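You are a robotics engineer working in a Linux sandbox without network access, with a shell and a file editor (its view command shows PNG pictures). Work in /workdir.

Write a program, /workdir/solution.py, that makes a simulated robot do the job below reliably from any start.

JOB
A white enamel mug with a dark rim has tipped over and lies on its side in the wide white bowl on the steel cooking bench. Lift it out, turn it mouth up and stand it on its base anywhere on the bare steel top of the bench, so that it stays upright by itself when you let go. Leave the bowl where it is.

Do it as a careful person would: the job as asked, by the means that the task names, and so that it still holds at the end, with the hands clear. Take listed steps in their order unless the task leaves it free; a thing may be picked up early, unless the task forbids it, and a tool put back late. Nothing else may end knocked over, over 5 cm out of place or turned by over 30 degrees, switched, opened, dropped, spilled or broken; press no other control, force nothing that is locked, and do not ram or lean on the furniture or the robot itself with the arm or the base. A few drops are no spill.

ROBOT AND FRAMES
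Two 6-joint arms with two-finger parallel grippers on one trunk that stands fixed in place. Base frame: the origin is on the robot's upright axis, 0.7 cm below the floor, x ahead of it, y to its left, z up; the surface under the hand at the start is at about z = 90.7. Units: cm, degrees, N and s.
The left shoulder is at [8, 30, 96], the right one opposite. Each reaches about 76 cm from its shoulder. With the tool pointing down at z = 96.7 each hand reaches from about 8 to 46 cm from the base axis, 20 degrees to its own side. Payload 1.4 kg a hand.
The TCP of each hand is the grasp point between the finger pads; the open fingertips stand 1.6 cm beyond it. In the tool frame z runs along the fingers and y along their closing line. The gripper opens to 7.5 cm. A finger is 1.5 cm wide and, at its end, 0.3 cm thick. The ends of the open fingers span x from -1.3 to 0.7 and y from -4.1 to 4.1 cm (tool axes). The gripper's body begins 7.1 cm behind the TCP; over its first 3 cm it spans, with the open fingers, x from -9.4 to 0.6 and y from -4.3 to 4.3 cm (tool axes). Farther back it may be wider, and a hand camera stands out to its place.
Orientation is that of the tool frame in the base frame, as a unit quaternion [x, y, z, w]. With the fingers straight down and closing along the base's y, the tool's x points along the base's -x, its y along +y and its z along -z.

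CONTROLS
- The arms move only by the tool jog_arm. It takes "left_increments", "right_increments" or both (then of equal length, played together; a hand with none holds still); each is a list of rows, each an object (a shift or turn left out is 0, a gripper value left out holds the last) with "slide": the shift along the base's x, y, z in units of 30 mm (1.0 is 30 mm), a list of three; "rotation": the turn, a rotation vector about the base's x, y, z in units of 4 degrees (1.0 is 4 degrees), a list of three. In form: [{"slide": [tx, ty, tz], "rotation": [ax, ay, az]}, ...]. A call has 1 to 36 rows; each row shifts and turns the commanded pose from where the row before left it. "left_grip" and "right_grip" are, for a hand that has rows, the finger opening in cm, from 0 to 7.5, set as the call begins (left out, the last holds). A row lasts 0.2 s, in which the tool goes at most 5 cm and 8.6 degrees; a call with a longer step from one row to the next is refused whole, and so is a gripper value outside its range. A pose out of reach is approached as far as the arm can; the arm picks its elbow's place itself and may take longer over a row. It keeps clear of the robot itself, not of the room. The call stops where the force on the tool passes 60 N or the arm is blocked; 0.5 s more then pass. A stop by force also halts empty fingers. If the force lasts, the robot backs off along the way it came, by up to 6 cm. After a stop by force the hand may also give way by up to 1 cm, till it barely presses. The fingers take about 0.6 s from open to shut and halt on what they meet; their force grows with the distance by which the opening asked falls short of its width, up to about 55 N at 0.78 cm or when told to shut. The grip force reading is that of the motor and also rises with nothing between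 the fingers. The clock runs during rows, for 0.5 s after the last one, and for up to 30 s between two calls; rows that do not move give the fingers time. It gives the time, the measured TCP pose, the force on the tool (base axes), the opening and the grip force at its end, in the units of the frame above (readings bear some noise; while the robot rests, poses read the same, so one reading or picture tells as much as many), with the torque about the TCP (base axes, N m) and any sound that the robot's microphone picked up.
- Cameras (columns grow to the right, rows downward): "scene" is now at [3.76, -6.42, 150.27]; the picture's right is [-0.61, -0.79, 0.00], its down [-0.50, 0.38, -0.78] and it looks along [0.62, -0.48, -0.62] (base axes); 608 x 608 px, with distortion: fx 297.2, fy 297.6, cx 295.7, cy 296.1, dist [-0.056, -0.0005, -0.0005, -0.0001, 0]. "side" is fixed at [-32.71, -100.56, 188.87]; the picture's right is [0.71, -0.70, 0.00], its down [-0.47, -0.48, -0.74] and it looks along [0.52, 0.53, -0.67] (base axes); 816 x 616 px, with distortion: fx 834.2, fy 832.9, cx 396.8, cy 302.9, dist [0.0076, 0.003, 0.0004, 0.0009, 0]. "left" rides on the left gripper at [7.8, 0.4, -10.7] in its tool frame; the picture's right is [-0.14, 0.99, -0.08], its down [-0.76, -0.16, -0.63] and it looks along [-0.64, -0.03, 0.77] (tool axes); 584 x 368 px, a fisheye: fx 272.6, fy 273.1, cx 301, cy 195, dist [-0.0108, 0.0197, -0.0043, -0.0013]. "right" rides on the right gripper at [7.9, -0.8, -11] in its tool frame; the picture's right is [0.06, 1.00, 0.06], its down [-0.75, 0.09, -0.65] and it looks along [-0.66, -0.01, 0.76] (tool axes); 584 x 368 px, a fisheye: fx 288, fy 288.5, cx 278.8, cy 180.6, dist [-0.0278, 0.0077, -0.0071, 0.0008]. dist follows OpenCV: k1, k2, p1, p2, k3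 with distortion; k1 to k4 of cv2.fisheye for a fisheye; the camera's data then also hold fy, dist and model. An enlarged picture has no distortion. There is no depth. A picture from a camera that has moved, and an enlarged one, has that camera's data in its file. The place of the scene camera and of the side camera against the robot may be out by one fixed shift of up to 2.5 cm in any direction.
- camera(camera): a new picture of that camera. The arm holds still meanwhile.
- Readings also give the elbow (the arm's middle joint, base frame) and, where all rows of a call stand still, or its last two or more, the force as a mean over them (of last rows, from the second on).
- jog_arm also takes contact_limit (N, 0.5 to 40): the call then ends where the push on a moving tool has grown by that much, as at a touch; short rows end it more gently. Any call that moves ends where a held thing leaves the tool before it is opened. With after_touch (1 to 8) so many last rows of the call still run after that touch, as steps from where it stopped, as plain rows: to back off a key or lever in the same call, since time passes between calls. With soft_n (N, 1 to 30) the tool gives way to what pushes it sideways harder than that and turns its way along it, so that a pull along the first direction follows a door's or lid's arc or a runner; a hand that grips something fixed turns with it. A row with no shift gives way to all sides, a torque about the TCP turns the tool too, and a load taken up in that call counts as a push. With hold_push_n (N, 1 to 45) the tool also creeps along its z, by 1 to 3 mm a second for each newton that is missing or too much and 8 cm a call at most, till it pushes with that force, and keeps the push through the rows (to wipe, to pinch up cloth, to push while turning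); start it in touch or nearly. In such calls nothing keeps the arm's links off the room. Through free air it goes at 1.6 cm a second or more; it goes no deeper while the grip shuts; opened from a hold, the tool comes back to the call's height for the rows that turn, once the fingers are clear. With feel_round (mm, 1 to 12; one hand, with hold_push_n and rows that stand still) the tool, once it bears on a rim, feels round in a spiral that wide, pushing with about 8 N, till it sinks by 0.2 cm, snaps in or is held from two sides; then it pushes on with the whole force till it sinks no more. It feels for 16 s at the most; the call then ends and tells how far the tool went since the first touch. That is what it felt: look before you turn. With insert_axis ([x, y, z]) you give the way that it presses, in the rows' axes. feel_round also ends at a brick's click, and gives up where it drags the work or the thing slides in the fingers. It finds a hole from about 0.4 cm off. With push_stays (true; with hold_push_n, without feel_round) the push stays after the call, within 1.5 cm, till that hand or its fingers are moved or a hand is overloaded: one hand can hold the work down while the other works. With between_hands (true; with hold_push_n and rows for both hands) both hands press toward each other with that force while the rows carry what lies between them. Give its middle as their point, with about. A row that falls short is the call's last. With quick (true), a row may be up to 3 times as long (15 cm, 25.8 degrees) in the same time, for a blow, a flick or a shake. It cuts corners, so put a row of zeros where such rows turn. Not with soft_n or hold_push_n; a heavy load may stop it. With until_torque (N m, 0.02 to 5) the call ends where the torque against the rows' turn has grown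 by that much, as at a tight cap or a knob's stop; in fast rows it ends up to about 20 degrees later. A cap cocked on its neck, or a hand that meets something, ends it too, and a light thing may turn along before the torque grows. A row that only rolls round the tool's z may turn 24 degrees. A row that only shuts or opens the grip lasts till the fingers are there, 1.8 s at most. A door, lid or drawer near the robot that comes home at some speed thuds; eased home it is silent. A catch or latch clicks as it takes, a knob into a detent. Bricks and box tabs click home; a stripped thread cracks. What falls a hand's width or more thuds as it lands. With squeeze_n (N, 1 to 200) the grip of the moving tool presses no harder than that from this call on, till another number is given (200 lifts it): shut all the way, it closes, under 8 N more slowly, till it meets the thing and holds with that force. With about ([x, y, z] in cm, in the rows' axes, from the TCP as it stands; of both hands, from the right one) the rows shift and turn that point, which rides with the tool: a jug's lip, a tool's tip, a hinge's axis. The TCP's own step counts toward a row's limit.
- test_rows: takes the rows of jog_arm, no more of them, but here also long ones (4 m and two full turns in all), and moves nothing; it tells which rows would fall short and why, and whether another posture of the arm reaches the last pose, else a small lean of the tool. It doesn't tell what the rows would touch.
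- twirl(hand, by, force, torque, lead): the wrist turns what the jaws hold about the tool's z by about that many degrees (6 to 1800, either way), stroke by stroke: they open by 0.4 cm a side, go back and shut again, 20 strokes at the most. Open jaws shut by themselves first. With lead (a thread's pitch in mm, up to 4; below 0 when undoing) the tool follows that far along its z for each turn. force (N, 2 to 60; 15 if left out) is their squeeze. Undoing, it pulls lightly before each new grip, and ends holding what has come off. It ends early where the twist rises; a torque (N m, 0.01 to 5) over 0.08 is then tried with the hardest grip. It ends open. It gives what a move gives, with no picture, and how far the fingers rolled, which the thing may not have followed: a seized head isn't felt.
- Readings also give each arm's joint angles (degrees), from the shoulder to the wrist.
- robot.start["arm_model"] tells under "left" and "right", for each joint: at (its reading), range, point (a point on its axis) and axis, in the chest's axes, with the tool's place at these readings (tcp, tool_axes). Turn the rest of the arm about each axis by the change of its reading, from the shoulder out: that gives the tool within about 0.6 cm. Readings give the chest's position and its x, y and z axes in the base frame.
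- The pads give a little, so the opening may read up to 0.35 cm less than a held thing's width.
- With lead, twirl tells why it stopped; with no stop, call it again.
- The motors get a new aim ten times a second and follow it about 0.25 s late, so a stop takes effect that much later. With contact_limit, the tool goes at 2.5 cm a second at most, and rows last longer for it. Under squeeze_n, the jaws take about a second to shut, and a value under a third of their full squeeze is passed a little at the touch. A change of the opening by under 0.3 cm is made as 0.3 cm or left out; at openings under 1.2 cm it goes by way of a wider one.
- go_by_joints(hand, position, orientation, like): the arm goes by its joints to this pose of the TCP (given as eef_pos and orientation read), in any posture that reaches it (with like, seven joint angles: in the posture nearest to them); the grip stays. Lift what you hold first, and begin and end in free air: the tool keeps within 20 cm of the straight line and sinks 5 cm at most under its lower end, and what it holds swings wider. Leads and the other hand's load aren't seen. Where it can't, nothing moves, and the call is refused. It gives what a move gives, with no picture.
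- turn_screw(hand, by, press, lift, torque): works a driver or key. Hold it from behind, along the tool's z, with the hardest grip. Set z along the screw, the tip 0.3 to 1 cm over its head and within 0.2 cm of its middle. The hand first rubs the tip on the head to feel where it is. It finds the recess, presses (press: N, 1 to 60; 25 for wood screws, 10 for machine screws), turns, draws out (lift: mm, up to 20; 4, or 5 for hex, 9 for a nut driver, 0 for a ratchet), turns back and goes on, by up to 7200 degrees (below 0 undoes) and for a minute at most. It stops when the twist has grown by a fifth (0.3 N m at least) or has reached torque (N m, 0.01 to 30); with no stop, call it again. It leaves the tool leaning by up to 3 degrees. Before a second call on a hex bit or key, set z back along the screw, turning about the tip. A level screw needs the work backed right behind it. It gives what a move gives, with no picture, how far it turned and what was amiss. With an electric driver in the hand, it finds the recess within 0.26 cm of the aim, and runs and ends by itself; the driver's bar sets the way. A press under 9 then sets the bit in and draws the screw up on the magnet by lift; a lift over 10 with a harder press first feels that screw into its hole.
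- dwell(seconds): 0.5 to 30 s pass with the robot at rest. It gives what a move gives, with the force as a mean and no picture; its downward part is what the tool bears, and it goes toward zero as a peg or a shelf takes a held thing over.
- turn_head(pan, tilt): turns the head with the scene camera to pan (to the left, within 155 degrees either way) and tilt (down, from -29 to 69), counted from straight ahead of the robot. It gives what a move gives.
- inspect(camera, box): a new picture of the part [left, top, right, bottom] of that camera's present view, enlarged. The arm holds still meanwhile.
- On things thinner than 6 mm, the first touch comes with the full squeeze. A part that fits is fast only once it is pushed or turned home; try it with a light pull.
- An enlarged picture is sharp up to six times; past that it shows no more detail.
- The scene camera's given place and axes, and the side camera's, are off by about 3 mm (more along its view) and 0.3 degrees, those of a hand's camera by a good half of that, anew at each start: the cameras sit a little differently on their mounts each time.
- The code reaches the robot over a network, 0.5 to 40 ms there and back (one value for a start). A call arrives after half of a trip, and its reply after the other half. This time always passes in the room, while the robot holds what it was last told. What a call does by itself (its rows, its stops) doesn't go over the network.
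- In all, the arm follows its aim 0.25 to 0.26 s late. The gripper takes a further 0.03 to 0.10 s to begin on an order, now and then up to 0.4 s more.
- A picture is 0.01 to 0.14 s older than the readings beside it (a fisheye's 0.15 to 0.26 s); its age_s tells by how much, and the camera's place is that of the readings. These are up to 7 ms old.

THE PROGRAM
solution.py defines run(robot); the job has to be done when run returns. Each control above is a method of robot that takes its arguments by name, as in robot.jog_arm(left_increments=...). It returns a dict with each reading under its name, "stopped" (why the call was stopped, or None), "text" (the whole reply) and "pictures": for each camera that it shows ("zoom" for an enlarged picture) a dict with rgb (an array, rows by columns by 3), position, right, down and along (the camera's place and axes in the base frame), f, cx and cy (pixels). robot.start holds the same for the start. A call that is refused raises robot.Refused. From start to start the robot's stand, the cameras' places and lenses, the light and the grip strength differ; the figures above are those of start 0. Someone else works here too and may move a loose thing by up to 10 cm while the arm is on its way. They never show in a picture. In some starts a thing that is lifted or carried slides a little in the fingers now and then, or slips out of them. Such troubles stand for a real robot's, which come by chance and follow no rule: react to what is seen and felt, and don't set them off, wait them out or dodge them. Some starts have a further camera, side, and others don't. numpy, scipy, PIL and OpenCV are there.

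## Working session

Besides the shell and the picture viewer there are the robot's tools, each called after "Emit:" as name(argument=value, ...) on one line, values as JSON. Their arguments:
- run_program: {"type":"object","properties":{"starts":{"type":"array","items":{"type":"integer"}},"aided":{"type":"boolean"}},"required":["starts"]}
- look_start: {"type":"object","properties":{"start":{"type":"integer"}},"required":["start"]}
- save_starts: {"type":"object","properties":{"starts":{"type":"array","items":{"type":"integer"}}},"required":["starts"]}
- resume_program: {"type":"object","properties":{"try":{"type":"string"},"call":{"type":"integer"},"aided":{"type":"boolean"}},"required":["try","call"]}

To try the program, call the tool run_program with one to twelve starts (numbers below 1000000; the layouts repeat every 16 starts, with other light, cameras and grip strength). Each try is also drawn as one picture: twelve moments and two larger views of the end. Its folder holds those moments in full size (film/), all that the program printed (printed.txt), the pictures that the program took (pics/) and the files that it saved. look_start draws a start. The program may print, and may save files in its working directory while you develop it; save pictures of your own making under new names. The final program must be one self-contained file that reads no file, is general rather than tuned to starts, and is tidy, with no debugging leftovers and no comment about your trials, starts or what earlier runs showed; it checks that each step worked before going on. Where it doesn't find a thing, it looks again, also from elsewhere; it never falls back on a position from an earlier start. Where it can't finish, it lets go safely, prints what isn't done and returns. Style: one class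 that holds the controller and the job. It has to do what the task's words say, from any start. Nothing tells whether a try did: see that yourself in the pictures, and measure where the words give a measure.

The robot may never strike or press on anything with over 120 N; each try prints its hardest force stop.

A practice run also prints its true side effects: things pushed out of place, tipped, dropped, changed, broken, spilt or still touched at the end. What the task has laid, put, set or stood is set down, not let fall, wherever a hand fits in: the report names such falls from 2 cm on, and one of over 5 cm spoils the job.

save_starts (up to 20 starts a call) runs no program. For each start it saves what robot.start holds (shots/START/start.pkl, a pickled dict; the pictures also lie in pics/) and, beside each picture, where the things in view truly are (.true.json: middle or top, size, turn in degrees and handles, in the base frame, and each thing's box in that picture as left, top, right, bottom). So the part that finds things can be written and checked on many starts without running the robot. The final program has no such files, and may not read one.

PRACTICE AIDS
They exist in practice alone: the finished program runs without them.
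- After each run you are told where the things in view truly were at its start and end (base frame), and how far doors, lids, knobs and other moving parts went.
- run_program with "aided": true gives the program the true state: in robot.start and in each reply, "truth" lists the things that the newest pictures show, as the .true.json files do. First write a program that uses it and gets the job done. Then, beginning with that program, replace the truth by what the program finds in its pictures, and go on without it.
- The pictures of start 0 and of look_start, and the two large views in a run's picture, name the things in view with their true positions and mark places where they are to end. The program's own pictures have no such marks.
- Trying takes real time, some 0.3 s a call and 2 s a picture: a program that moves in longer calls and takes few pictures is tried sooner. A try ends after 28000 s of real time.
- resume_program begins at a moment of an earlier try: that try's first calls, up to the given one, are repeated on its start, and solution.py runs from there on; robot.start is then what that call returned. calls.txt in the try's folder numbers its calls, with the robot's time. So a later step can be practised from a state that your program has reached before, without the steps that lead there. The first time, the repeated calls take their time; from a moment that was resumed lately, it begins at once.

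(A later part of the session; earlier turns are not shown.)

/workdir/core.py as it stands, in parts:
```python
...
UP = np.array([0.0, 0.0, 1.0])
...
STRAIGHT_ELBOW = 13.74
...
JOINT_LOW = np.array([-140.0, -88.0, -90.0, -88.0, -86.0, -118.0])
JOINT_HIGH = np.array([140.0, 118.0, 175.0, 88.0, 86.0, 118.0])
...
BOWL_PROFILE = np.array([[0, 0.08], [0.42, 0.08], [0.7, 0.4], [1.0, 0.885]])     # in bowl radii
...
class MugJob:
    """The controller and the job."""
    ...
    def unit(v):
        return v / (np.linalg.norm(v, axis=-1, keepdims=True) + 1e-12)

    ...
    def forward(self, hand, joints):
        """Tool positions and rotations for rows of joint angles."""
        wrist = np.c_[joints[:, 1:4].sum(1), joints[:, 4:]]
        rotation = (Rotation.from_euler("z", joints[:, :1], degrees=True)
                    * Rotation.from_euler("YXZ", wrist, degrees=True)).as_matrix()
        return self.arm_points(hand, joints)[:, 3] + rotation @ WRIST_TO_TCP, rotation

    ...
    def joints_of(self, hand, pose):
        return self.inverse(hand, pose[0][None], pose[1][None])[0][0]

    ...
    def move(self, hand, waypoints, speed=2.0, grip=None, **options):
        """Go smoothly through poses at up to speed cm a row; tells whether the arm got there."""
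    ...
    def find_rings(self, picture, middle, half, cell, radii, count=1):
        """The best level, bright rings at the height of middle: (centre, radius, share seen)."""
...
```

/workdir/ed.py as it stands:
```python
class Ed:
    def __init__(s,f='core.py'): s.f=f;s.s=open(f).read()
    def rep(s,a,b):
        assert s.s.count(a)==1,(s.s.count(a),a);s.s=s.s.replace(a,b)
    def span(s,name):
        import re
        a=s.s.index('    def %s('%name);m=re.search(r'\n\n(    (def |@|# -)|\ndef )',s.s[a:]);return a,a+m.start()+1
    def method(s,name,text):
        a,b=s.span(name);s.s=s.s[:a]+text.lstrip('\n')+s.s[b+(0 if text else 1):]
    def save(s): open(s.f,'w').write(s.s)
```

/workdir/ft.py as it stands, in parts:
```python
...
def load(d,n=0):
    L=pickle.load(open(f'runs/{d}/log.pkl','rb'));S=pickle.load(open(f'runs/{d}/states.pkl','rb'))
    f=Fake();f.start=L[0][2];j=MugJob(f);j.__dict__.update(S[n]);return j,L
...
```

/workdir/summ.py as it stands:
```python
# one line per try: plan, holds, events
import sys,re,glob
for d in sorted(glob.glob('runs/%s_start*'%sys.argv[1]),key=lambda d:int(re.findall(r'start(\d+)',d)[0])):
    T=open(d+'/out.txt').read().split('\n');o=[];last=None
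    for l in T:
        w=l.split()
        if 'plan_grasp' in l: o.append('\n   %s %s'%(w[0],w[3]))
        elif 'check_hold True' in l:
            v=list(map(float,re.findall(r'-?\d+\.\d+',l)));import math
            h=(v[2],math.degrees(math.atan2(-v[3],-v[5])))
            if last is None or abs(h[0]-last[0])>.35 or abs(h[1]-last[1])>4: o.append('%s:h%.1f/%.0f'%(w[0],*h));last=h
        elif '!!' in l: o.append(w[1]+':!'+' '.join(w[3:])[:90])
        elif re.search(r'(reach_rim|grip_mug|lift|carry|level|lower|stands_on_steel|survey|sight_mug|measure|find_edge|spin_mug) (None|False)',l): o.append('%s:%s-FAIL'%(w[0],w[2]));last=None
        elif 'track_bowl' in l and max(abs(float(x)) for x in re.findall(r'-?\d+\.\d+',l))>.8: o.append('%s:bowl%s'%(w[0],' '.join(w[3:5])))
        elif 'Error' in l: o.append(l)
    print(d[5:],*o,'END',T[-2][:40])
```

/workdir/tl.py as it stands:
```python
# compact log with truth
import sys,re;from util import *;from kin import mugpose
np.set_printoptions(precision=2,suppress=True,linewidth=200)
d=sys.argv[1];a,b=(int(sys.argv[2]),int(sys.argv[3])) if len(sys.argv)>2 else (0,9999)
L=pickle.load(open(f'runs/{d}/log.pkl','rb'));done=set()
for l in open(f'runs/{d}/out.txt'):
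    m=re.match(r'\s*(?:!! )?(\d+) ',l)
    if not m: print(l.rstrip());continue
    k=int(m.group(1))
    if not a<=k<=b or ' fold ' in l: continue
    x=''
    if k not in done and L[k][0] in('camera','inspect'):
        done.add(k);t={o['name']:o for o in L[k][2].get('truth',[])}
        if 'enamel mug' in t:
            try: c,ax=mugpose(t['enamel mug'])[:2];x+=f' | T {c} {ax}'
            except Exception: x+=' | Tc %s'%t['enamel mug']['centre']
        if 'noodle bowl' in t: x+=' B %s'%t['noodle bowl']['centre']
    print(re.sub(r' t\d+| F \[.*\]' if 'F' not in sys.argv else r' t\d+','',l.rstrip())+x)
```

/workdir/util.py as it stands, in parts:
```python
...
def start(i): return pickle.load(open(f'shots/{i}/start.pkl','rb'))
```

View /workdir/tmp/show.png

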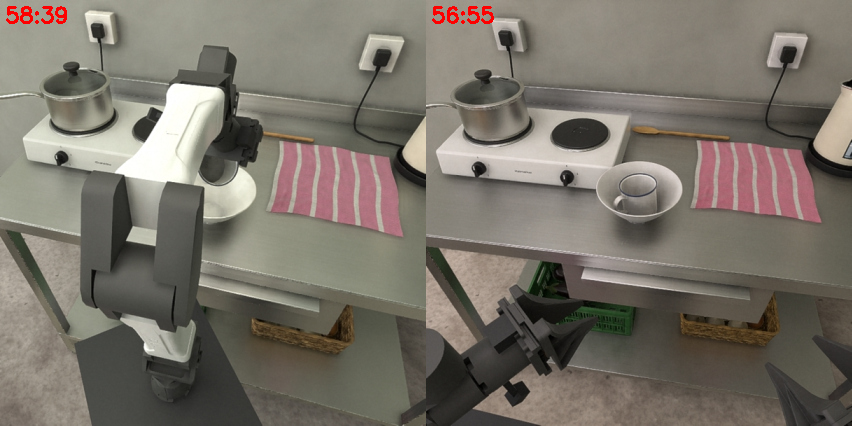

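```bash
cd /workdir && python3 tl.py 016_start56 107 112 | grep -v "track\|follow" | cut -c1-130;python3 tl.py 014_start22 113 118 | grep -v "track\|follow" | cut -c1-130; python3 tl.py 014_start21 45 48 | grep -v "track\|follow" | cut -c1-130; for d in runs/01[56]*; do grep -B1 let_go $d/out.txt | grep -o "q \[.*\] gap" | tail -1; done | paste - - -
```

```text
107 move True at [55.06 33.48 97.11] err [0.69 -0.04 0.51] q [14 37 63 64 44 79] gap 0.68 gf 56
108 check_hold True held ([-0.37 2.97 -1.34],[-0.64 0.11 -0.76]) bias [-2.26 0.30 0.10]
108 lower True
108 stand_mug True
109 move True at [55.06 33.56 97.16] err [0.69 0.04 0.56] q [14 37 63 64 44 79] gap 3.19 gf 0
   !! 110 jog_arm None ['left hand out of reach, approached as far as the arm can: row 10 (row 10: joint 4 at its end (1 is at the
110 move False at [52.87 36.19 103.71] err [0.00 0.00 0.00] q [18 41 39 89 43 84] gap 3.19 gf 0
110 let_go None
111 move True at [26.19 14.43 104.26] err [0.08 0.14 -0.16] q [-37 -75 169  -6   1   0] gap 3.19 gf 0
113 move True at [57.49 33.05 97.09] err [0.19 0.01 0.58] q [  2  39  57  56 -14 -32] gap 0.65 gf 50
114 check_hold True held ([-0.79 -3.91 -0.50],[-0.48 -0.09 -0.87]) bias [-2.08 -1.42 -0.37]
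114 lower True
114 stand_mug True
115 move True at [57.48 33.03 97.07] err [0.18 -0.01 0.56] q [  2  39  57  56 -14 -32] gap 3.24 gf 0
   !! 116 jog_arm None ['left hand out of reach, approached as far as the arm can: row 14 (row 14: joint 4 at its end (1 is at the
116 move False at [54.61 31.60 106.70] err [0.00 0.00 0.00] q [  0  48  15  90 -14 -34] gap 3.24 gf 0
116 let_go None
117 move True at [26.16 14.21 104.52] err [0.05 -0.08 0.10] q [-39 -75 168  -7  -1   0] gap 3.24 gf 0
45 move True at [49.31 41.05 102.54] err [-0.23 0.05 0.13] q [16 32 53 73  4  1] gap 0.00 gf 41
45 check_hold False held None bias [0.95 -0.60 -0.80]
45 carry None
45 check_hold False held None bias [0.95 -0.60 -0.80]
45 stand_mug False
46 move True at [49.27 41.12 102.55] err [-0.27 0.12 0.14] q [16 32 53 73  5  1] gap 3.20 gf 0
   !! 47 jog_arm None ['left hand out of reach, approached as far as the arm can: row 9 (row 9: joint 4 at its end (1 is at the sh
47 move False at [47.30 39.23 108.61] err [0.00 0.00 0.00] q [14 32 37 88  4  0] gap 3.20 gf 0
47 let_go None
48 move True at [26.21 14.30 104.13] err [0.10 0.01 -0.29] q [-38 -74 168  -6   0  -1] gap 3.20 gf 0
q [ -1  32  62  36 -15 -24] gap	q [20 14 86 34 29 16] gap	q [-56  -6  93  67 -18 -29] gap
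q [ 78 -15 114  31  -7   5] gap	q [16 25 64 52 -1 -8] gap	q [15 22 66 55 10  6] gap
q [-56  -2  93  62 -25 -34] gap	q [87 11 74 67 -1  2] gap	q [ 14  24  57  63  -2 -21] gap
q [-52  12  69  83 -12 -29] gap	q [15  8 99 11  5 -2] gap	q [  1  38  50  44  -3 -14] gap
q [ 4 18 77 38  4  3] gap	q [16 13 85 38  9  7] gap	q [ 14  -4 102  33  -2  -6] gap
q [ 8 23 70 43 11  3] gap	q [  7  26  69  32   2 -12] gap	q [18 41 39 89 43 84] gap
q [-54   9  70  86 -13 -26] gap	q [ 22 -10 106  43   0  -3] gap	q [19 25 66 50  3 -3] gap
q [14 11 85 40 12  3] gap	q [  0  40  46  49  -9 -21] gap	q [ 18  11  76  64  -2 -12] gap
```

```bash
cd /workdir && grep -n "rings\[0\]\[2\]" core.py && python3 - <<'E'
from ed import Ed
e=Ed()
e.method('track_bowl','''
    def track_bowl(self, picture):
        """Follow the bowl if it has been shifted; a long shift is believed only in a clear view."""
        foot, size = self.bowl
        top = foot + UP * size * BOWL_PROFILE[-1, 1]
        for centre, _, share in self.find_rings(picture, top, 26, 0.25, [size]):
            if share > (0.33 if np.linalg.norm(centre - top) < 3 else 0.5):
                self.bowl = foot + centre - top, size
''')
e.rep('''    def spheres(self''','''    def within_limits(self, hand, poses):
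        """The poses, each changed as far as the joints' limits require."""
        joints = np.array([self.joints_of(hand, pose) for pose in poses])
        low = np.maximum(JOINT_LOW, [-np.inf, -np.inf, STRAIGHT_ELBOW + 12, -np.inf, -np.inf, -np.inf])
        return list(zip(*self.forward(hand, joints.clip(low, JOINT_HIGH))))

    def spheres(self''')
e.rep("self.move(hand, [(position + rise * (UP + 0.3 * back), rotation)])",
      "self.move(hand, self.within_limits(hand, [(position + rise * (UP + 0.3 * back), rotation)]))")
e.rep('''        self.move(self.hand, [(out, rotation), (out - 4 * rotation[:, 2] + 2.5 * UP, rotation)], 1)''',
'''        away = out - 4 * rotation[:, 2] + 2.5 * UP * (1 - self.mug[1][2]**2)
        self.move(self.hand, self.within_limits(self.hand, [(out, rotation), (away, rotation)]), 1)''')
e.save()
E
sed -i "s/elif 'track_bowl' in l and/elif 0 and/" summ.py
python3 - <<'E'
import pickle,glob,re,numpy as np
from core import *
np.set_printoptions(precision=1,suppress=True)
class Fake: pass
r=Fake();r.start=pickle.load(open('shots/0/start.pkl','rb'));j=MugJob(r)
# how far within_limits bends the retreats of logged releases
for d in sorted(glob.glob('runs/01[3456]*')):
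    T=open(d+'/out.txt').read().split('\n')
    for i,l in enumerate(T):
        if 'plan_grasp' in l: h='left' if 'left' in l else 'right'
        if 'stand_mug True' in l:
            q=np.array(list(map(float,re.search(r'q \[(.*?)\]',T[i+1]).group(1).split())));p,R=[x[0] for x in j.forward(h,q[None])]
            out=p+4.3*j.unit(UP-R[:,2])+.7*UP;away=out-4*R[:,2];w=j.within_limits(h,[(out,R),(away,R)])
            if np.linalg.norm(w[1][0]-away)>.05: print(d,w[0][0]-out,w[1][0]-away)
E
```

```text
507:        if not rings or rings[0][2] < 0.45:
526:        moved = rings[0][0] - top if rings and rings[0][2] > 0.33 else np.zeros(3)
runs/016_start56 [ 0.  0. -0.] [1.3 0.5 0.3]
```

```bash
cd /workdir && python3 - <<'E'
from ed import Ed
e=Ed()
e.rep('''        low = np.maximum(JOINT_LOW, [-np.inf, -np.inf, STRAIGHT_ELBOW + 12, -np.inf, -np.inf, -np.inf])
        return list(zip(*self.forward(hand, joints.clip(low, JOINT_HIGH))))''','''        return list(zip(*self.forward(hand, joints.clip(JOINT_LOW, JOINT_HIGH))))''')
e.save()
import re
s=open('core.py').read()
for n in set(re.findall(r'def (\w+)',s))|set(re.findall(r'\b[A-Z][A-Z_]{1,}\b',s)):
    if len(re.findall(r'\b%s\b'%n,s))<2: print('unused',n)
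print(max(len(l) for l in s.split('\n')), 'truth' in s, 'open(' in s)
E
cp core.py tmp/core_v5.py; sed -n '/# -* the steps/,$p' core.py
```

```text
unused INTER_LINEAR
unused YXZ
unused BORDER_REPLICATE
unused __init__
120 False False
    # ------------------------------------------------------------------ the steps

    def reach_rim(self, grasp):
        """Guide the open fingers astride the rim by the hand's camera; tells whether they got there."""
        if not self.travel(self.hand, self.joints_of(self.hand, self.viewpoint(grasp)), grip=7.5):
            return False
        mug = self.track(self.picture(self.hand), self.mug, 6, 20)
        if mug is None:
            return False
        for standoff, tolerance in ((4.5, 0.6), (2.0, 0.45), (0.0, 0.3)):
            for look in range(5):
                pose, way_in = self.pinch(mug, grasp)
                if standoff > 4:
                    rotation = pose[1]
                ahead = (pose[0] - self.pose(self.hand)[0]) @ way_in
                target = pose[0] - np.clip(ahead, standoff - 0.6, standoff) * way_in
                miss = np.linalg.norm(target - self.pose(self.hand)[0])
                if miss < tolerance + 0.1 * look or look == 4:
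                    break
                self.steer((target, rotation), 0.7 + standoff / 9, grip=OPEN_GAP)
                seen = self.follow(mug, 3.5, 30)
                if self.reading["stopped"] or (seen is None and standoff > 4):
                    return False
                mug = seen or mug
            if miss > 1.2:
                return False
        self.bias = mug[0] - self.mug[0]
        return True

    def grip_mug(self, grasp):
        self.shift(np.zeros(3), 1, grip=0)
        self.held = self.in_grip(grasp)
        return self.check_hold()

    def check_hold(self):
        """Tell whether the wall is between the fingers, and see how the mug sits in them."""
        if self.held is None or self.gap(self.hand) < 0.15:
            self.held = None
            return False
        position, rotation = self.pose(self.hand)
        seen = self.follow(self.carried(), 7, 70)
        if seen:
            self.held = (seen[0] - position) @ rotation, seen[1] @ rotation
        middle, axis = self.carried()
        self.mug = middle - self.bias, axis
        return True

    def sight_held(self):
        """Correct the held mug's pose and the bias by the scene camera, where it has a view."""
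        seen = self.track(self.zoom(self.mug[0], 13), self.mug, 8, 30, 17)
        if seen:
            self.bias, self.mug = self.carried()[0] - seen[0], seen

    def carried(self):
        """The held mug by the hand's readings."""
        position, rotation = self.pose(self.hand)
        return position + rotation @ self.held[0], rotation @ self.held[1]

    def lift(self):
        """Raise the mug clear of the bowl, and look whether anything has been moved meanwhile."""
        body, rotation = self.body_middle(self.mug), self.command[self.hand][1]
        places = body + np.outer(np.linspace(0.25, 1, 4), UP) * max(self.safe_height(body) - body[2], 0)
        self.move(self.hand, self.within_reach(self.hand, self.held, places, np.array([rotation] * 4), 0.6), 1.0)
        self.sag = np.clip(self.command[self.hand][0][2] - self.pose(self.hand)[0][2], 1, 3)
        if not self.check_hold():
            return False
        self.face(self.bearing(body))
        self.sight_held()
        picture = self.look_at_bench()
        self.track_bowl(picture)
        self.map_bench(picture)
        return self.check_hold()

    def held_firmly(self):
        """Whether the rim still lies well behind the fingertips."""
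        rim = self.circle(*self.held, self.radius, 72)
        return rim[np.argmin(np.hypot(rim[:, 0] + 0.3, rim[:, 1])), 2] < 0.9

    def carry(self):
        """Turn the mug mouth up on the way to a free spot; gives the spot."""
        for _ in range(3):
            plan = self.plan_carry(self.hand, self.held, self.body_middle(self.mug), self.command[self.hand][1],
                                   self.spots(), 400)
            if plan is None:
                break
            _, spot, path = plan
            arrived = self.move(self.hand, path, 1.8)
            if not self.check_hold():
                break
            if arrived:
                return spot
        return None

    def level(self, spot):
        """Bring the mug plumb over the spot, by the scene camera where it has a view."""
        for _ in range(3):
            self.face(self.bearing(spot))
            self.sight_held()
            body, (position, rotation) = self.body_middle(self.mug), self.command[self.hand]
            step = spot + UP * (self.radius * MUG_HEIGHT / 2 + 3.5) - body
            if np.linalg.norm(step[:2]) < 1 and self.angle(self.mug[1], UP) < 2.5:
                break
            shares = np.linspace(1, 0, 11)[:, None]
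            turns = self.turn(shares * self.turn_between(np.eye(3), self.swing(self.mug[1], UP)))
            arm = rotation @ self.body_middle(self.held)
            positions, rotations = position + shares * step + arm - turns @ arm, turns @ rotation
            k = np.argmax(np.r_[self.inverse(self.hand, positions, rotations)[1][:-1] > 0.3, True])
            self.move(self.hand, [(positions[k], rotations[k])], 1)
            if not self.check_hold():
                return False
        return True

    def lower(self):
        """Sink in small steps until the bench bears the mug and the hand no longer follows."""
        lags = []
        height = self.body_middle(self.mug)[2] - self.radius * MUG_HEIGHT / 2 - self.bench_z
        for _ in range(int((height + 7) / 0.5)):
            self.shift(-0.5 * UP, 0.6)
            if self.gap(self.hand) < 0.15:
                return False
            lags.append(self.pose(self.hand)[0][2] - self.command[self.hand][0][2])
            if lags[-1] > 2.4 or (len(lags) > 3 and lags[-1] > 1.4 and lags[-1] - lags[-4] > 0.85):
                self.shift(UP * (lags[-1] - 0.5), 0.6)
                return self.check_hold()
        return False

    def set_down(self, spot):
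        """Level the mug and lower it; once more if it turns in the fingers on the way down."""
        for _ in range(2):
            if not self.level(spot):
                return False
            axis = self.held[1]
            if not self.lower():
                return False
            if self.angle(axis, self.held[1]) < 14:
                break
        return True

    def put_back(self, origin):
        """Take the mug back to where the hand found it, so that it can be gripped anew."""
        body, place, rotation = self.body_middle(self.mug), origin - self.bias, self.command[self.hand][1]
        self.move(self.hand, self.carry_path(self.hand, self.held, body, rotation, place, rotation, 1), 1.0)
        for height in (4, 1.8, 0.4):
            if self.check_hold():
                self.shift(place + height * UP - self.body_middle(self.mug), 0.8)

    def let_go(self):
        """Open, and draw the fingers out of the mouth and up."""
        self.shift(np.zeros(3), 1, grip=max(RELEASE_GAP, min(self.gap(self.hand), 7.5)))
        self.held = None
        position, rotation = self.command[self.hand]
        out = position + 4.3 * self.unit(self.mug[1] - rotation[:, 2]) + 0.7 * UP
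        away = out - 4 * rotation[:, 2] + 2.5 * UP * (1 - self.mug[1][2]**2)
        self.move(self.hand, self.within_limits(self.hand, [(out, rotation), (away, rotation)]), 1)

    def stands_on_steel(self):
        middle, axis = self.mug
        return (self.angle(axis, UP) < 7 and abs(middle[2] - self.radius * MUG_HEIGHT - self.bench_z) < 2.5
                and min(self.inward(middle), self.look_up(self.clutter, middle)) > self.radius
                and np.linalg.norm((middle - self.bowl[0])[:2]) > self.bowl[1] + self.radius)

    def stand_mug(self, may_regrip):
        """Take the gripped mug to the steel, or else put it back; tells whether it got there."""
        origin = self.body_middle(self.carried())
        ready = self.lift() and (self.held_firmly() or not may_regrip)
        spot = self.carry() if ready else None
        if spot is not None and self.set_down(spot):
            return True
        if self.check_hold():
            self.put_back(origin)
        return False

    def work(self):
        """Gives what is left undone, or None."""
        missed, placed = [], False
        for attempt in range(ATTEMPTS + 1):
            if not self.survey():
                return "the mug, the bowl or the bench could not be seen"
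            if placed and self.stands_on_steel():
                return None
            plan = self.plan_grasp(missed) if attempt < ATTEMPTS else None
            if plan is None:
                return None if self.stands_on_steel() else "the mug does not stand on the bare steel"
            self.hand, grasp = plan
            gripped = self.reach_rim(grasp) and self.grip_mug(grasp)
            if not gripped:
                missed.append((self.hand, *grasp[:2]))
            placed = gripped and self.stand_mug(may_regrip=attempt < 3)
            self.let_go()

    def run(self):
        try:
            undone = self.work()
        except (self.robot.Refused, ValueError) as error:
            undone = f"standing the mug on the steel, since a step failed ({error})"
            if self.held:
                self.lower()
                self.let_go()
        print(f"Not done: {undone}." if undone else "The mug stands upright on the bare steel.")


def run(robot):
    MugJob(robot).run()
```

```bash
cd /workdir && cp core.py solution.py && python3 -c "import solution"
```

```text
(no output)
```

Emit:
run_program(starts=[100,101,102,103,104,105,106,107,108,109,110,111])

```text
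start 100: the program ran to its end; ended at 100 s after 89 calls; force stops 0; side effects: none; picture: runs/017_start100/film.png
truly, at the start (base frame, cm): enamel mug middle [62.3, 18.0, 95.1], turned 98.0 degrees; cooking bench top top [81.4, 11.9, 89.1], turned -83.0 degrees; noodle bowl middle [62.3, 16.5, 93.4], turned 6.0 degrees; right hot plate heat dial middle [65.8, 36.7, 93.5], turned to 210.0 degrees (shut 210.0, open 0.0); cooking bench drawer middle [65.9, 10.0, 75.2], slid to 0.0 (shut 0.0, open 49.5); left hot plate heat dial middle [63.1, 59.5, 93.5], turned to 210.0 degrees (shut 210.0, open 0.0); hot plate middle [78.5, 49.8, 93.4], turned -83.0 degrees
truly, at the end (base frame, cm): enamel mug middle [54.9, 36.9, 93.1], turned -148.0 degrees; cooking bench top top [81.4, 11.9, 89.1], turned -83.0 degrees; noodle bowl middle [62.2, 16.4, 93.4], turned 6.0 degrees
truly, parts that move: right hot plate heat dial turns from 210 (shut) to 0 (open) degrees: 210 at the start, 210 to 210 on the way, 210 at the end; cooking bench drawer slides from 0 (shut) to 495 (open) mm: 0 at the start, 0 to 0 on the way, 0 at the end; left hot plate heat dial turns from 210 (shut) to 0 (open) degrees: 210 at the start, 210 to 210 on the way, 210 at the end
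The mug stands upright on the bare steel.

start 101: the program ran to its end; ended at 95 s after 88 calls; force stops 0; side effects: none; picture: runs/017_start101/film.png
truly, at the start (base frame, cm): enamel mug middle [36.1, 56.5, 96.9], turned 154.0 degrees; cooking bench top top [53.6, 64.4, 90.8], turned -40.0 degrees; right hot plate heat dial middle [25.3, 71.9, 95.2], turned to 210.0 degrees (shut 210.0, open 0.0); noodle bowl middle [37.4, 55.6, 95.1], turned 66.0 degrees; left hot plate heat dial middle [7.7, 86.8, 95.2], turned to 210.0 degrees (shut 210.0, open 0.0); cooking bench drawer middle [43.5, 52.5, 76.9], slid to 0.0 (shut 0.0, open 49.5); hot plate middle [25.6, 90.1, 95.1], turned -40.0 degrees; saucepan middle [9.0, 99.5, 104.2], turned 170.0 degrees
truly, at the end (base frame, cm): enamel mug middle [51.1, 36.5, 94.9], turned -134.0 degrees; cooking bench top top [53.6, 64.4, 90.8], turned -40.0 degrees; noodle bowl middle [37.4, 55.6, 95.1], turned 66.0 degrees
truly, parts that move: right hot plate heat dial turns from 210 (shut) to 0 (open) degrees: 210 at the start, 210 to 210 on the way, 210 at the end; left hot plate heat dial turns from 210 (shut) to 0 (open) degrees: 210 at the start, 210 to 210 on the way, 210 at the end; cooking bench drawer slides from 0 (shut) to 495 (open) mm: 0 at the start, 0 to 0 on the way, 0 at the end; kettle switch turns from 0 (shut) to 14 (open) degrees: 0 at the start, 0 to 0 on the way, 0 at the end
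The mug stands upright on the bare steel.

start 102: the program ran to its end; ended at 101 s after 88 calls; force stops 0; side effects: none; picture: runs/017_start102/film.png
truly, at the start (base frame, cm): enamel mug middle [62.3, 10.0, 96.6], turned 93.0 degrees; cooking bench top top [79.8, 0.4, 90.7], turned -96.0 degrees; right hot plate heat dial middle [69.9, 28.0, 95.0], turned to 210.0 degrees (shut 210.0, open 0.0); noodle bowl middle [62.2, 8.5, 94.9], turned 0.0 degrees; left hot plate heat dial middle [72.2, 50.9, 95.0], turned to 210.0 degrees (shut 210.0, open 0.0); cooking bench drawer middle [64.2, 1.9, 76.7], slid to 0.0 (shut 0.0, open 49.5); dish cloth middle [79.0, -19.7, 90.8], its own corners [[65.2, -2.5, 90.8], [61.8, -32.4, 90.9], [92.0, -36.3, 90.8], [95.2, -6.2, 90.8]], 100% lying open; kettle switch middle [78.2, -50.5, 94.5], turned to 0.0 degrees (shut 0.0, open 14.0)
truly, at the end (base frame, cm): enamel mug middle [60.1, 33.9, 94.7], turned -169.0 degrees; cooking bench top top [79.8, 0.4, 90.7], turned -96.0 degrees; noodle bowl middle [61.9, 8.4, 94.9], turned 1.0 degrees
truly, parts that move: right hot plate heat dial turns from 210 (shut) to 0 (open) degrees: 210 at the start, 210 to 210 on the way, 210 at the end; left hot plate heat dial turns from 210 (shut) to 0 (open) degrees: 210 at the start, 210 to 210 on the way, 210 at the end; cooking bench drawer slides from 0 (shut) to 495 (open) mm: 0 at the start, 0 to 0 on the way, 0 at the end; kettle switch turns from 0 (shut) to 14 (open) degrees: 0 at the start, 0 to 0 on the way, 0 at the end
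The mug stands upright on the bare steel.

start 103: the program ran to its end; ended at 105 s after 96 calls; force stops 0; side effects: none; picture: runs/017_start103/film.png
truly, at the start (base frame, cm): enamel mug middle [71.6, 11.5, 96.3], turned 83.0 degrees; cooking bench top top [89.0, 2.7, 90.8], turned -91.0 degrees; right hot plate heat dial middle [76.7, 29.3, 95.2], turned to 210.0 degrees (shut 210.0, open 0.0); noodle bowl middle [71.1, 10.2, 95.1], turned -5.0 degrees; left hot plate heat dial middle [76.9, 52.3, 95.2], turned to 210.0 degrees (shut 210.0, open 0.0); cooking bench drawer middle [73.4, 2.8, 76.9], slid to 0.0 (shut 0.0, open 49.5)
truly, at the end (base frame, cm): enamel mug middle [66.6, 31.5, 94.6], turned -147.0 degrees; cooking bench top top [89.0, 2.7, 90.8], turned -91.0 degrees
truly, parts that move: right hot plate heat dial turns from 210 (shut) to 0 (open) degrees: 210 at the start, 210 to 210 on the way, 210 at the end; left hot plate heat dial turns from 210 (shut) to 0 (open) degrees: 210 at the start, 210 to 210 on the way, 210 at the end; cooking bench drawer slides from 0 (shut) to 495 (open) mm: 0 at the start, 0 to 0 on the way, 0 at the end
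The mug stands upright on the bare steel.

start 104: the program ran to its end; ended at 101 s after 90 calls; force stops 0; side effects: none; picture: runs/017_start104/film.png
truly, at the start (base frame, cm): enamel mug middle [61.8, 14.7, 96.4], turned 82.0 degrees; cooking bench top top [80.4, 6.4, 90.6], turned -87.0 degrees; right hot plate heat dial middle [66.5, 32.2, 94.9], turned to 210.0 degrees (shut 210.0, open 0.0); noodle bowl middle [61.4, 13.2, 94.9], turned -13.0 degrees; left hot plate heat dial middle [65.3, 55.1, 94.9], turned to 210.0 degrees (shut 210.0, open 0.0); cooking bench drawer middle [64.8, 5.5, 76.7], slid to 0.0 (shut 0.0, open 49.5); hot plate middle [80.0, 44.4, 94.9], turned -87.0 degrees
truly, at the end (base frame, cm): enamel mug middle [55.7, 34.2, 94.4], turned -149.0 degrees; cooking bench top top [80.4, 6.4, 90.6], turned -87.0 degrees; noodle bowl middle [61.3, 13.2, 94.9], turned -13.0 degrees
truly, parts that move: right hot plate heat dial turns from 210 (shut) to 0 (open) degrees: 210 at the start, 210 to 210 on the way, 210 at the end; left hot plate heat dial turns from 210 (shut) to 0 (open) degrees: 210 at the start, 210 to 210 on the way, 210 at the end; cooking bench drawer slides from 0 (shut) to 495 (open) mm: 0 at the start, 0 to 0 on the way, 0 at the end
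The mug stands upright on the bare steel.

start 105: the program ran to its end; ended at 101 s after 88 calls; force stops 0; side effects: none; picture: runs/017_start105/film.png
truly, at the start (base frame, cm): enamel mug middle [49.6, -39.2, 96.9], turned 45.0 degrees; cooking bench top top [56.5, -59.4, 90.4], turned -137.0 degrees; dish cloth middle [42.7, -74.0, 90.5], its own corners [[43.7, -51.9, 90.5], [21.4, -72.3, 90.6], [41.6, -95.1, 90.5], [63.8, -74.6, 90.5]], 100% lying open; noodle bowl middle [48.4, -40.6, 94.6], turned -41.0 degrees; cooking bench drawer middle [45.8, -48.0, 76.4], slid to 0.0 (shut 0.0, open 49.5); kettle switch middle [21.9, -96.6, 94.2], turned to 0.0 degrees (shut 0.0, open 14.0)
truly, at the end (base frame, cm): enamel mug middle [29.6, -53.2, 94.6], turned -30.0 degrees; cooking bench top top [56.5, -59.4, 90.4], turned -137.0 degrees; noodle bowl middle [48.6, -40.1, 94.6], turned -40.0 degrees
truly, parts that move: cooking bench drawer slides from 0 (shut) to 495 (open) mm: 0 at the start, 0 to 0 on the way, 0 at the end; kettle switch turns from 0 (shut) to 14 (open) degrees: 0 at the start, 0 to 0 on the way, 0 at the end; right hot plate heat dial turns from 210 (shut) to 0 (open) degrees: 210 at the start, 210 to 210 on the way, 210 at the end; left hot plate heat dial turns from 210 (shut) to 0 (open) degrees: 210 at the start, 210 to 210 on the way, 210 at the end; kettle lid turns from 0 (shut) to 82 (open) degrees: -0 at the start, -0 to -0 on the way, -0 at the end
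The mug stands upright on the bare steel.

start 106: the program ran to its end; ended at 93 s after 81 calls; force stops 0; side effects: none; picture: runs/017_start106/film.png
truly, at the start (base frame, cm): enamel mug middle [28.8, 61.3, 94.7], turned 130.0 degrees; cooking bench top top [45.8, 68.5, 89.1], turned -39.0 degrees; right hot plate heat dial middle [17.3, 75.6, 93.4], turned to 210.0 degrees (shut 210.0, open 0.0); noodle bowl middle [29.4, 60.0, 93.3], turned 41.0 degrees; left hot plate heat dial middle [-0.5, 90.1, 93.4], turned to 210.0 degrees (shut 210.0, open 0.0); hot plate middle [17.3, 93.8, 93.3], turned -39.0 degrees; cooking bench drawer middle [35.9, 56.4, 75.1], slid to 0.0 (shut 0.0, open 49.5); saucepan middle [0.6, 102.8, 102.5], turned 171.0 degrees; saucepan lid middle [8.8, 101.5, 109.1], turned 171.0 degrees
truly, at the end (base frame, cm): enamel mug middle [10.3, 71.7, 92.9], turned 55.0 degrees; cooking bench top top [45.8, 68.5, 89.1], turned -39.0 degrees
truly, parts that move: right hot plate heat dial turns from 210 (shut) to 0 (open) degrees: 210 at the start, 210 to 210 on the way, 210 at the end; left hot plate heat dial turns from 210 (shut) to 0 (open) degrees: 210 at the start, 210 to 210 on the way, 210 at the end; cooking bench drawer slides from 0 (shut) to 495 (open) mm: 0 at the start, 0 to 0 on the way, 0 at the end
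The mug stands upright on the bare steel.

start 107: the program ran to its end; ended at 100 s after 87 calls; force stops 0; side effects: none; picture: runs/017_start107/film.png
truly, at the start (base frame, cm): enamel mug middle [62.4, 18.6, 95.9], turned 90.0 degrees; cooking bench top top [80.6, 8.7, 89.1], turned -90.0 degrees; noodle bowl middle [62.0, 17.0, 93.4], turned 1.0 degrees; right hot plate heat dial middle [68.1, 35.2, 93.4], turned to 210.0 degrees (shut 210.0, open 0.0); cooking bench drawer middle [65.0, 8.7, 75.2], slid to 0.0 (shut 0.0, open 49.5); left hot plate heat dial middle [68.2, 58.2, 93.4], turned to 210.0 degrees (shut 210.0, open 0.0)
truly, at the end (base frame, cm): enamel mug middle [57.0, 41.9, 93.4], turned -160.0 degrees; cooking bench top top [80.6, 8.7, 89.1], turned -90.0 degrees; noodle bowl middle [61.9, 17.0, 93.4], turned 6.0 degrees
truly, parts that move: right hot plate heat dial turns from 210 (shut) to 0 (open) degrees: 210 at the start, 210 to 210 on the way, 210 at the end; cooking bench drawer slides from 0 (shut) to 495 (open) mm: 0 at the start, 0 to 0 on the way, 0 at the end; left hot plate heat dial turns from 210 (shut) to 0 (open) degrees: 210 at the start, 210 to 210 on the way, 210 at the end
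The mug stands upright on the bare steel.

start 108: the program ran to its end; ended at 98 s after 88 calls; force stops 0; side effects: none; picture: runs/017_start108/film.png
truly, at the start (base frame, cm): enamel mug middle [59.9, 13.3, 97.4], turned 98.0 degrees; cooking bench top top [79.1, 4.5, 91.0], turned -87.0 degrees; right hot plate heat dial middle [65.4, 30.4, 95.3], turned to 210.0 degrees (shut 210.0, open 0.0); noodle bowl middle [60.0, 11.7, 95.2], turned 12.0 degrees; left hot plate heat dial middle [64.3, 53.4, 95.3], turned to 210.0 degrees (shut 210.0, open 0.0); cooking bench drawer middle [63.5, 3.8, 77.0], slid to 0.0 (shut 0.0, open 49.5); hot plate middle [79.0, 42.5, 95.2], turned -87.0 degrees; dish cloth middle [81.2, -15.5, 91.1], its own corners [[65.0, -0.4, 91.1], [66.1, -30.6, 91.2], [96.5, -30.1, 91.1], [95.3, 0.2, 91.1]], 100% lying open
truly, at the end (base frame, cm): enamel mug middle [53.5, 38.7, 95.2], turned -166.0 degrees; cooking bench top top [79.1, 4.5, 91.0], turned -87.0 degrees; noodle bowl middle [60.0, 11.8, 95.2], turned 14.0 degrees
truly, parts that move: right hot plate heat dial turns from 210 (shut) to 0 (open) degrees: 210 at the start, 210 to 210 on the way, 210 at the end; left hot plate heat dial turns from 210 (shut) to 0 (open) degrees: 210 at the start, 210 to 210 on the way, 210 at the end; cooking bench drawer slides from 0 (shut) to 495 (open) mm: 0 at the start, 0 to 0 on the way, 0 at the end
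The mug stands upright on the bare steel.

start 109: the program ran to its end; ended at 94 s after 82 calls; force stops 0; side effects: none; picture: runs/017_start109/film.png
truly, at the start (base frame, cm): enamel mug middle [52.3, -38.3, 95.6], turned 31.0 degrees; cooking bench top top [57.3, -58.4, 89.3], turned -136.0 degrees; dish cloth middle [43.7, -73.2, 89.4], its own corners [[44.3, -51.1, 89.4], [22.4, -71.8, 89.5], [42.9, -94.3, 89.4], [64.8, -73.4, 89.4]], 100% lying open; noodle bowl middle [50.9, -38.8, 93.5], turned -57.0 degrees; cooking bench drawer middle [46.4, -47.1, 75.3], slid to 0.0 (shut 0.0, open 49.5); moringa sprig middle [42.6, 70.8, 92.6], turned -45.0 degrees
truly, at the end (base frame, cm): enamel mug middle [34.5, -52.0, 93.4], turned -43.0 degrees; cooking bench top top [57.3, -58.4, 89.3], turned -136.0 degrees; noodle bowl middle [50.9, -38.7, 93.5], turned -57.0 degrees
truly, parts that move: cooking bench drawer slides from 0 (shut) to 495 (open) mm: 0 at the start, 0 to 0 on the way, 0 at the end; right hot plate heat dial turns from 210 (shut) to 0 (open) degrees: 210 at the start, 210 to 210 on the way, 210 at the end; left hot plate heat dial turns from 210 (shut) to 0 (open) degrees: 210 at the start, 210 to 210 on the way, 210 at the end; kettle switch turns from 0 (shut) to 14 (open) degrees: 0 at the start, 0 to 0 on the way, 0 at the end
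The mug stands upright on the bare steel.

start 110: the program ran to its end; ended at 99 s after 86 calls; force stops 0; side effects: none; picture: runs/017_start110/film.png
truly, at the start (base frame, cm): enamel mug middle [26.9, 57.3, 96.6], turned 144.0 degrees; cooking bench top top [45.9, 67.3, 90.1], turned -40.0 degrees; right hot plate heat dial middle [17.6, 74.8, 94.5], turned to 210.0 degrees (shut 210.0, open 0.0); noodle bowl middle [28.3, 56.4, 94.4], turned 56.0 degrees; left hot plate heat dial middle [0.0, 89.6, 94.5], turned to 210.0 degrees (shut 210.0, open 0.0); hot plate middle [17.9, 93.0, 94.4], turned -40.0 degrees; cooking bench drawer middle [35.8, 55.3, 76.2], slid to 0.0 (shut 0.0, open 49.5); saucepan middle [1.2, 102.3, 103.5], turned 170.0 degrees; saucepan lid middle [9.4, 100.8, 110.2], turned 170.0 degrees
truly, at the end (base frame, cm): enamel mug middle [43.2, 38.4, 94.4], turned -175.0 degrees; cooking bench top top [45.9, 67.3, 90.1], turned -40.0 degrees; noodle bowl middle [28.1, 56.0, 94.4], turned 56.0 degrees
truly, parts that move: right hot plate heat dial turns from 210 (shut) to 0 (open) degrees: 210 at the start, 210 to 210 on the way, 210 at the end; left hot plate heat dial turns from 210 (shut) to 0 (open) degrees: 210 at the start, 210 to 210 on the way, 210 at the end; cooking bench drawer slides from 0 (shut) to 495 (open) mm: 0 at the start, 0 to 0 on the way, 0 at the end; kettle switch turns from 0 (shut) to 14 (open) degrees: 0 at the start, 0 to 0 on the way, 0 at the end
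The mug stands upright on the bare steel.

start 111: the program ran to its end; ended at 135 s after 114 calls; force stops 0; side effects: none; picture: runs/017_start111/film.png
truly, at the start (base frame, cm): enamel mug middle [61.7, 18.4, 97.2], turned 87.0 degrees; cooking bench top top [79.6, 9.1, 90.9], turned -89.0 degrees; noodle bowl middle [61.4, 16.9, 95.1], turned 1.0 degrees; right hot plate heat dial middle [66.8, 35.5, 95.2], turned to 210.0 degrees (shut 210.0, open 0.0); cooking bench drawer middle [64.0, 8.9, 76.9], slid to 0.0 (shut 0.0, open 49.5); left hot plate heat dial middle [66.5, 58.5, 95.2], turned to 210.0 degrees (shut 210.0, open 0.0)
truly, at the end (base frame, cm): enamel mug middle [55.7, 42.4, 95.0], turned 113.0 degrees; cooking bench top top [79.6, 9.1, 90.9], turned -89.0 degrees; noodle bowl middle [62.5, 16.9, 95.1], turned 0.0 degrees
truly, parts that move: right hot plate heat dial turns from 210 (shut) to 0 (open) degrees: 210 at the start, 210 to 210 on the way, 210 at the end; cooking bench drawer slides from 0 (shut) to 495 (open) mm: 0 at the start, 0 to 0 on the way, 0 at the end; left hot plate heat dial turns from 210 (shut) to 0 (open) degrees: 210 at the start, 210 to 210 on the way, 210 at the end
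The mug stands upright on the bare steel.
```

```bash
cd /workdir && ls runs/017_start111 runs/017_start111/pics | head -50 | paste -sd' ' | cut -c1-600; cat > fin.py <<'E'
import sys,glob,cv2,numpy as np
ims=[]
for d in sorted(glob.glob('runs/%s_start*'%sys.argv[1])):
    f=sorted(glob.glob(d+'/pics/*zoom*.png')+glob.glob(d+'/pics/*zoom*.jpg'))[-1];im=cv2.imread(f);h,w=im.shape[:2]
    im=cv2.resize(im[int(h*.25):int(h*.8)],(420,231),interpolation=cv2.INTER_AREA);cv2.putText(im,d[14:],(4,20),0,.7,(0,0,255),2);ims.append(im)
while len(ims)%3: ims.append(ims[0]*0)
cv2.imwrite('tmp/show.png',np.vstack([np.hstack(ims[i:i+3]) for i in range(0,len(ims),3)]))
E
python3 fin.py 017
```

```text
runs/017_start111: calls.txt film film.png pics printed.txt solution.py  runs/017_start111/pics: 000_left.json 000_left.png 000_right.json 000_right.png 000_scene.json 000_scene.png 000_side.json 000_side.png 009_scene.json 009_scene.png 010_zoom.json 010_zoom.png 013_scene.json 013_scene.png 014_zoom.json 014_zoom.png 017_scene.json 017_scene.png 018_zoom.json 018_zoom.png 021_scene.json 021_scene.png 022_zoom.json 022_zoom.png 023_zoom.json 023_zoom.png 024_zoom.json 024_zoom.png 027_left.json 027_left.png 029_left.json 029_left.png 032_left.json 032_left.png 034_left.json 034_left.png 036_l
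```

View /workdir/tmp/show.png

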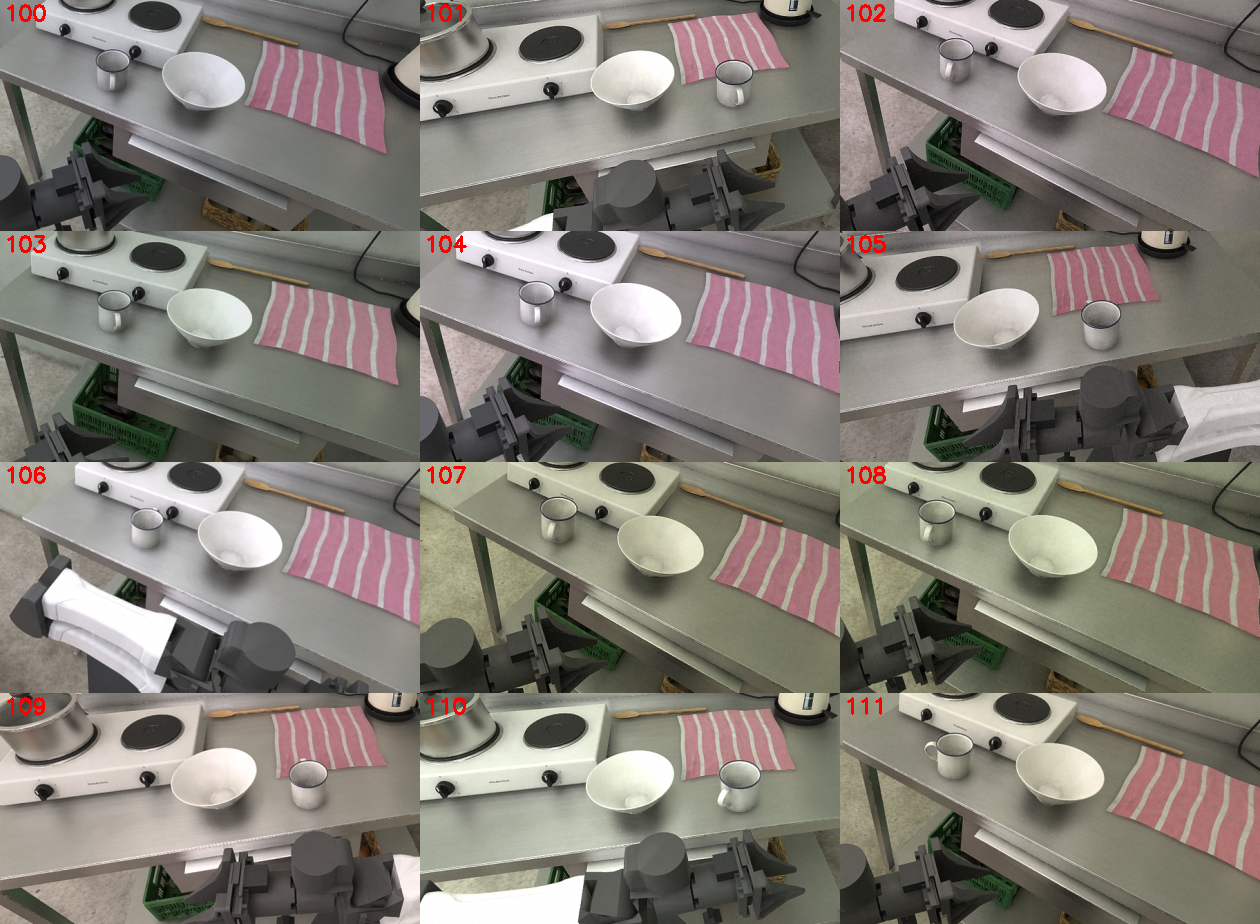

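```bash
cd /workdir && sed -n 31,42p runs/017_start111/calls.txt | paste -sd';'; python3 - <<'E'
import glob,cv2,numpy as np
fs=sorted(glob.glob('runs/017_start111/pics/*.png'));print([f[-14:-4].strip('s/') for f in fs[18:36]])
sel=[f for f in fs if 'zoom' in f and 20<int(f.split('/')[-1][:3])<62]
L=[f for f in fs if 'left' in f and 33<int(f.split('/')[-1][:3])<46]
ims=[cv2.imread(f) for f in [sel[0]]+L[-2:]+[sel[-2]]]
cv2.imwrite('tmp/show.png',np.hstack([cv2.resize(i,(i.shape[1]*230//i.shape[0],230)) for i in ims]));print(sel[0],L[-2:],sel[-2])
E
```

```text
31 44.6 s jog_arm;32 44.7 s camera;33 48.9 s jog_arm;34 49.9 s jog_arm;35 53.0 s jog_arm;36 57.4 s jog_arm;37 58.4 s turn_head;38 59.5 s dwell;39 59.5 s camera;40 59.5 s inspect;41 61.4 s turn_head;42 62.4 s dwell
['036_left', '045_scene', '046_zoom', '049_scene', '050_zoom', '053_scene', '054_zoom', '057_scene', '058_zoom', '059_zoom', '062_left', '064_left', '067_left', '069_left', '071_left', '074_left', '077_scene', '078_zoom']
runs/017_start111/pics/022_zoom.png ['runs/017_start111/pics/034_left.png', 'runs/017_start111/pics/036_left.png'] runs/017_start111/pics/058_zoom.png
```

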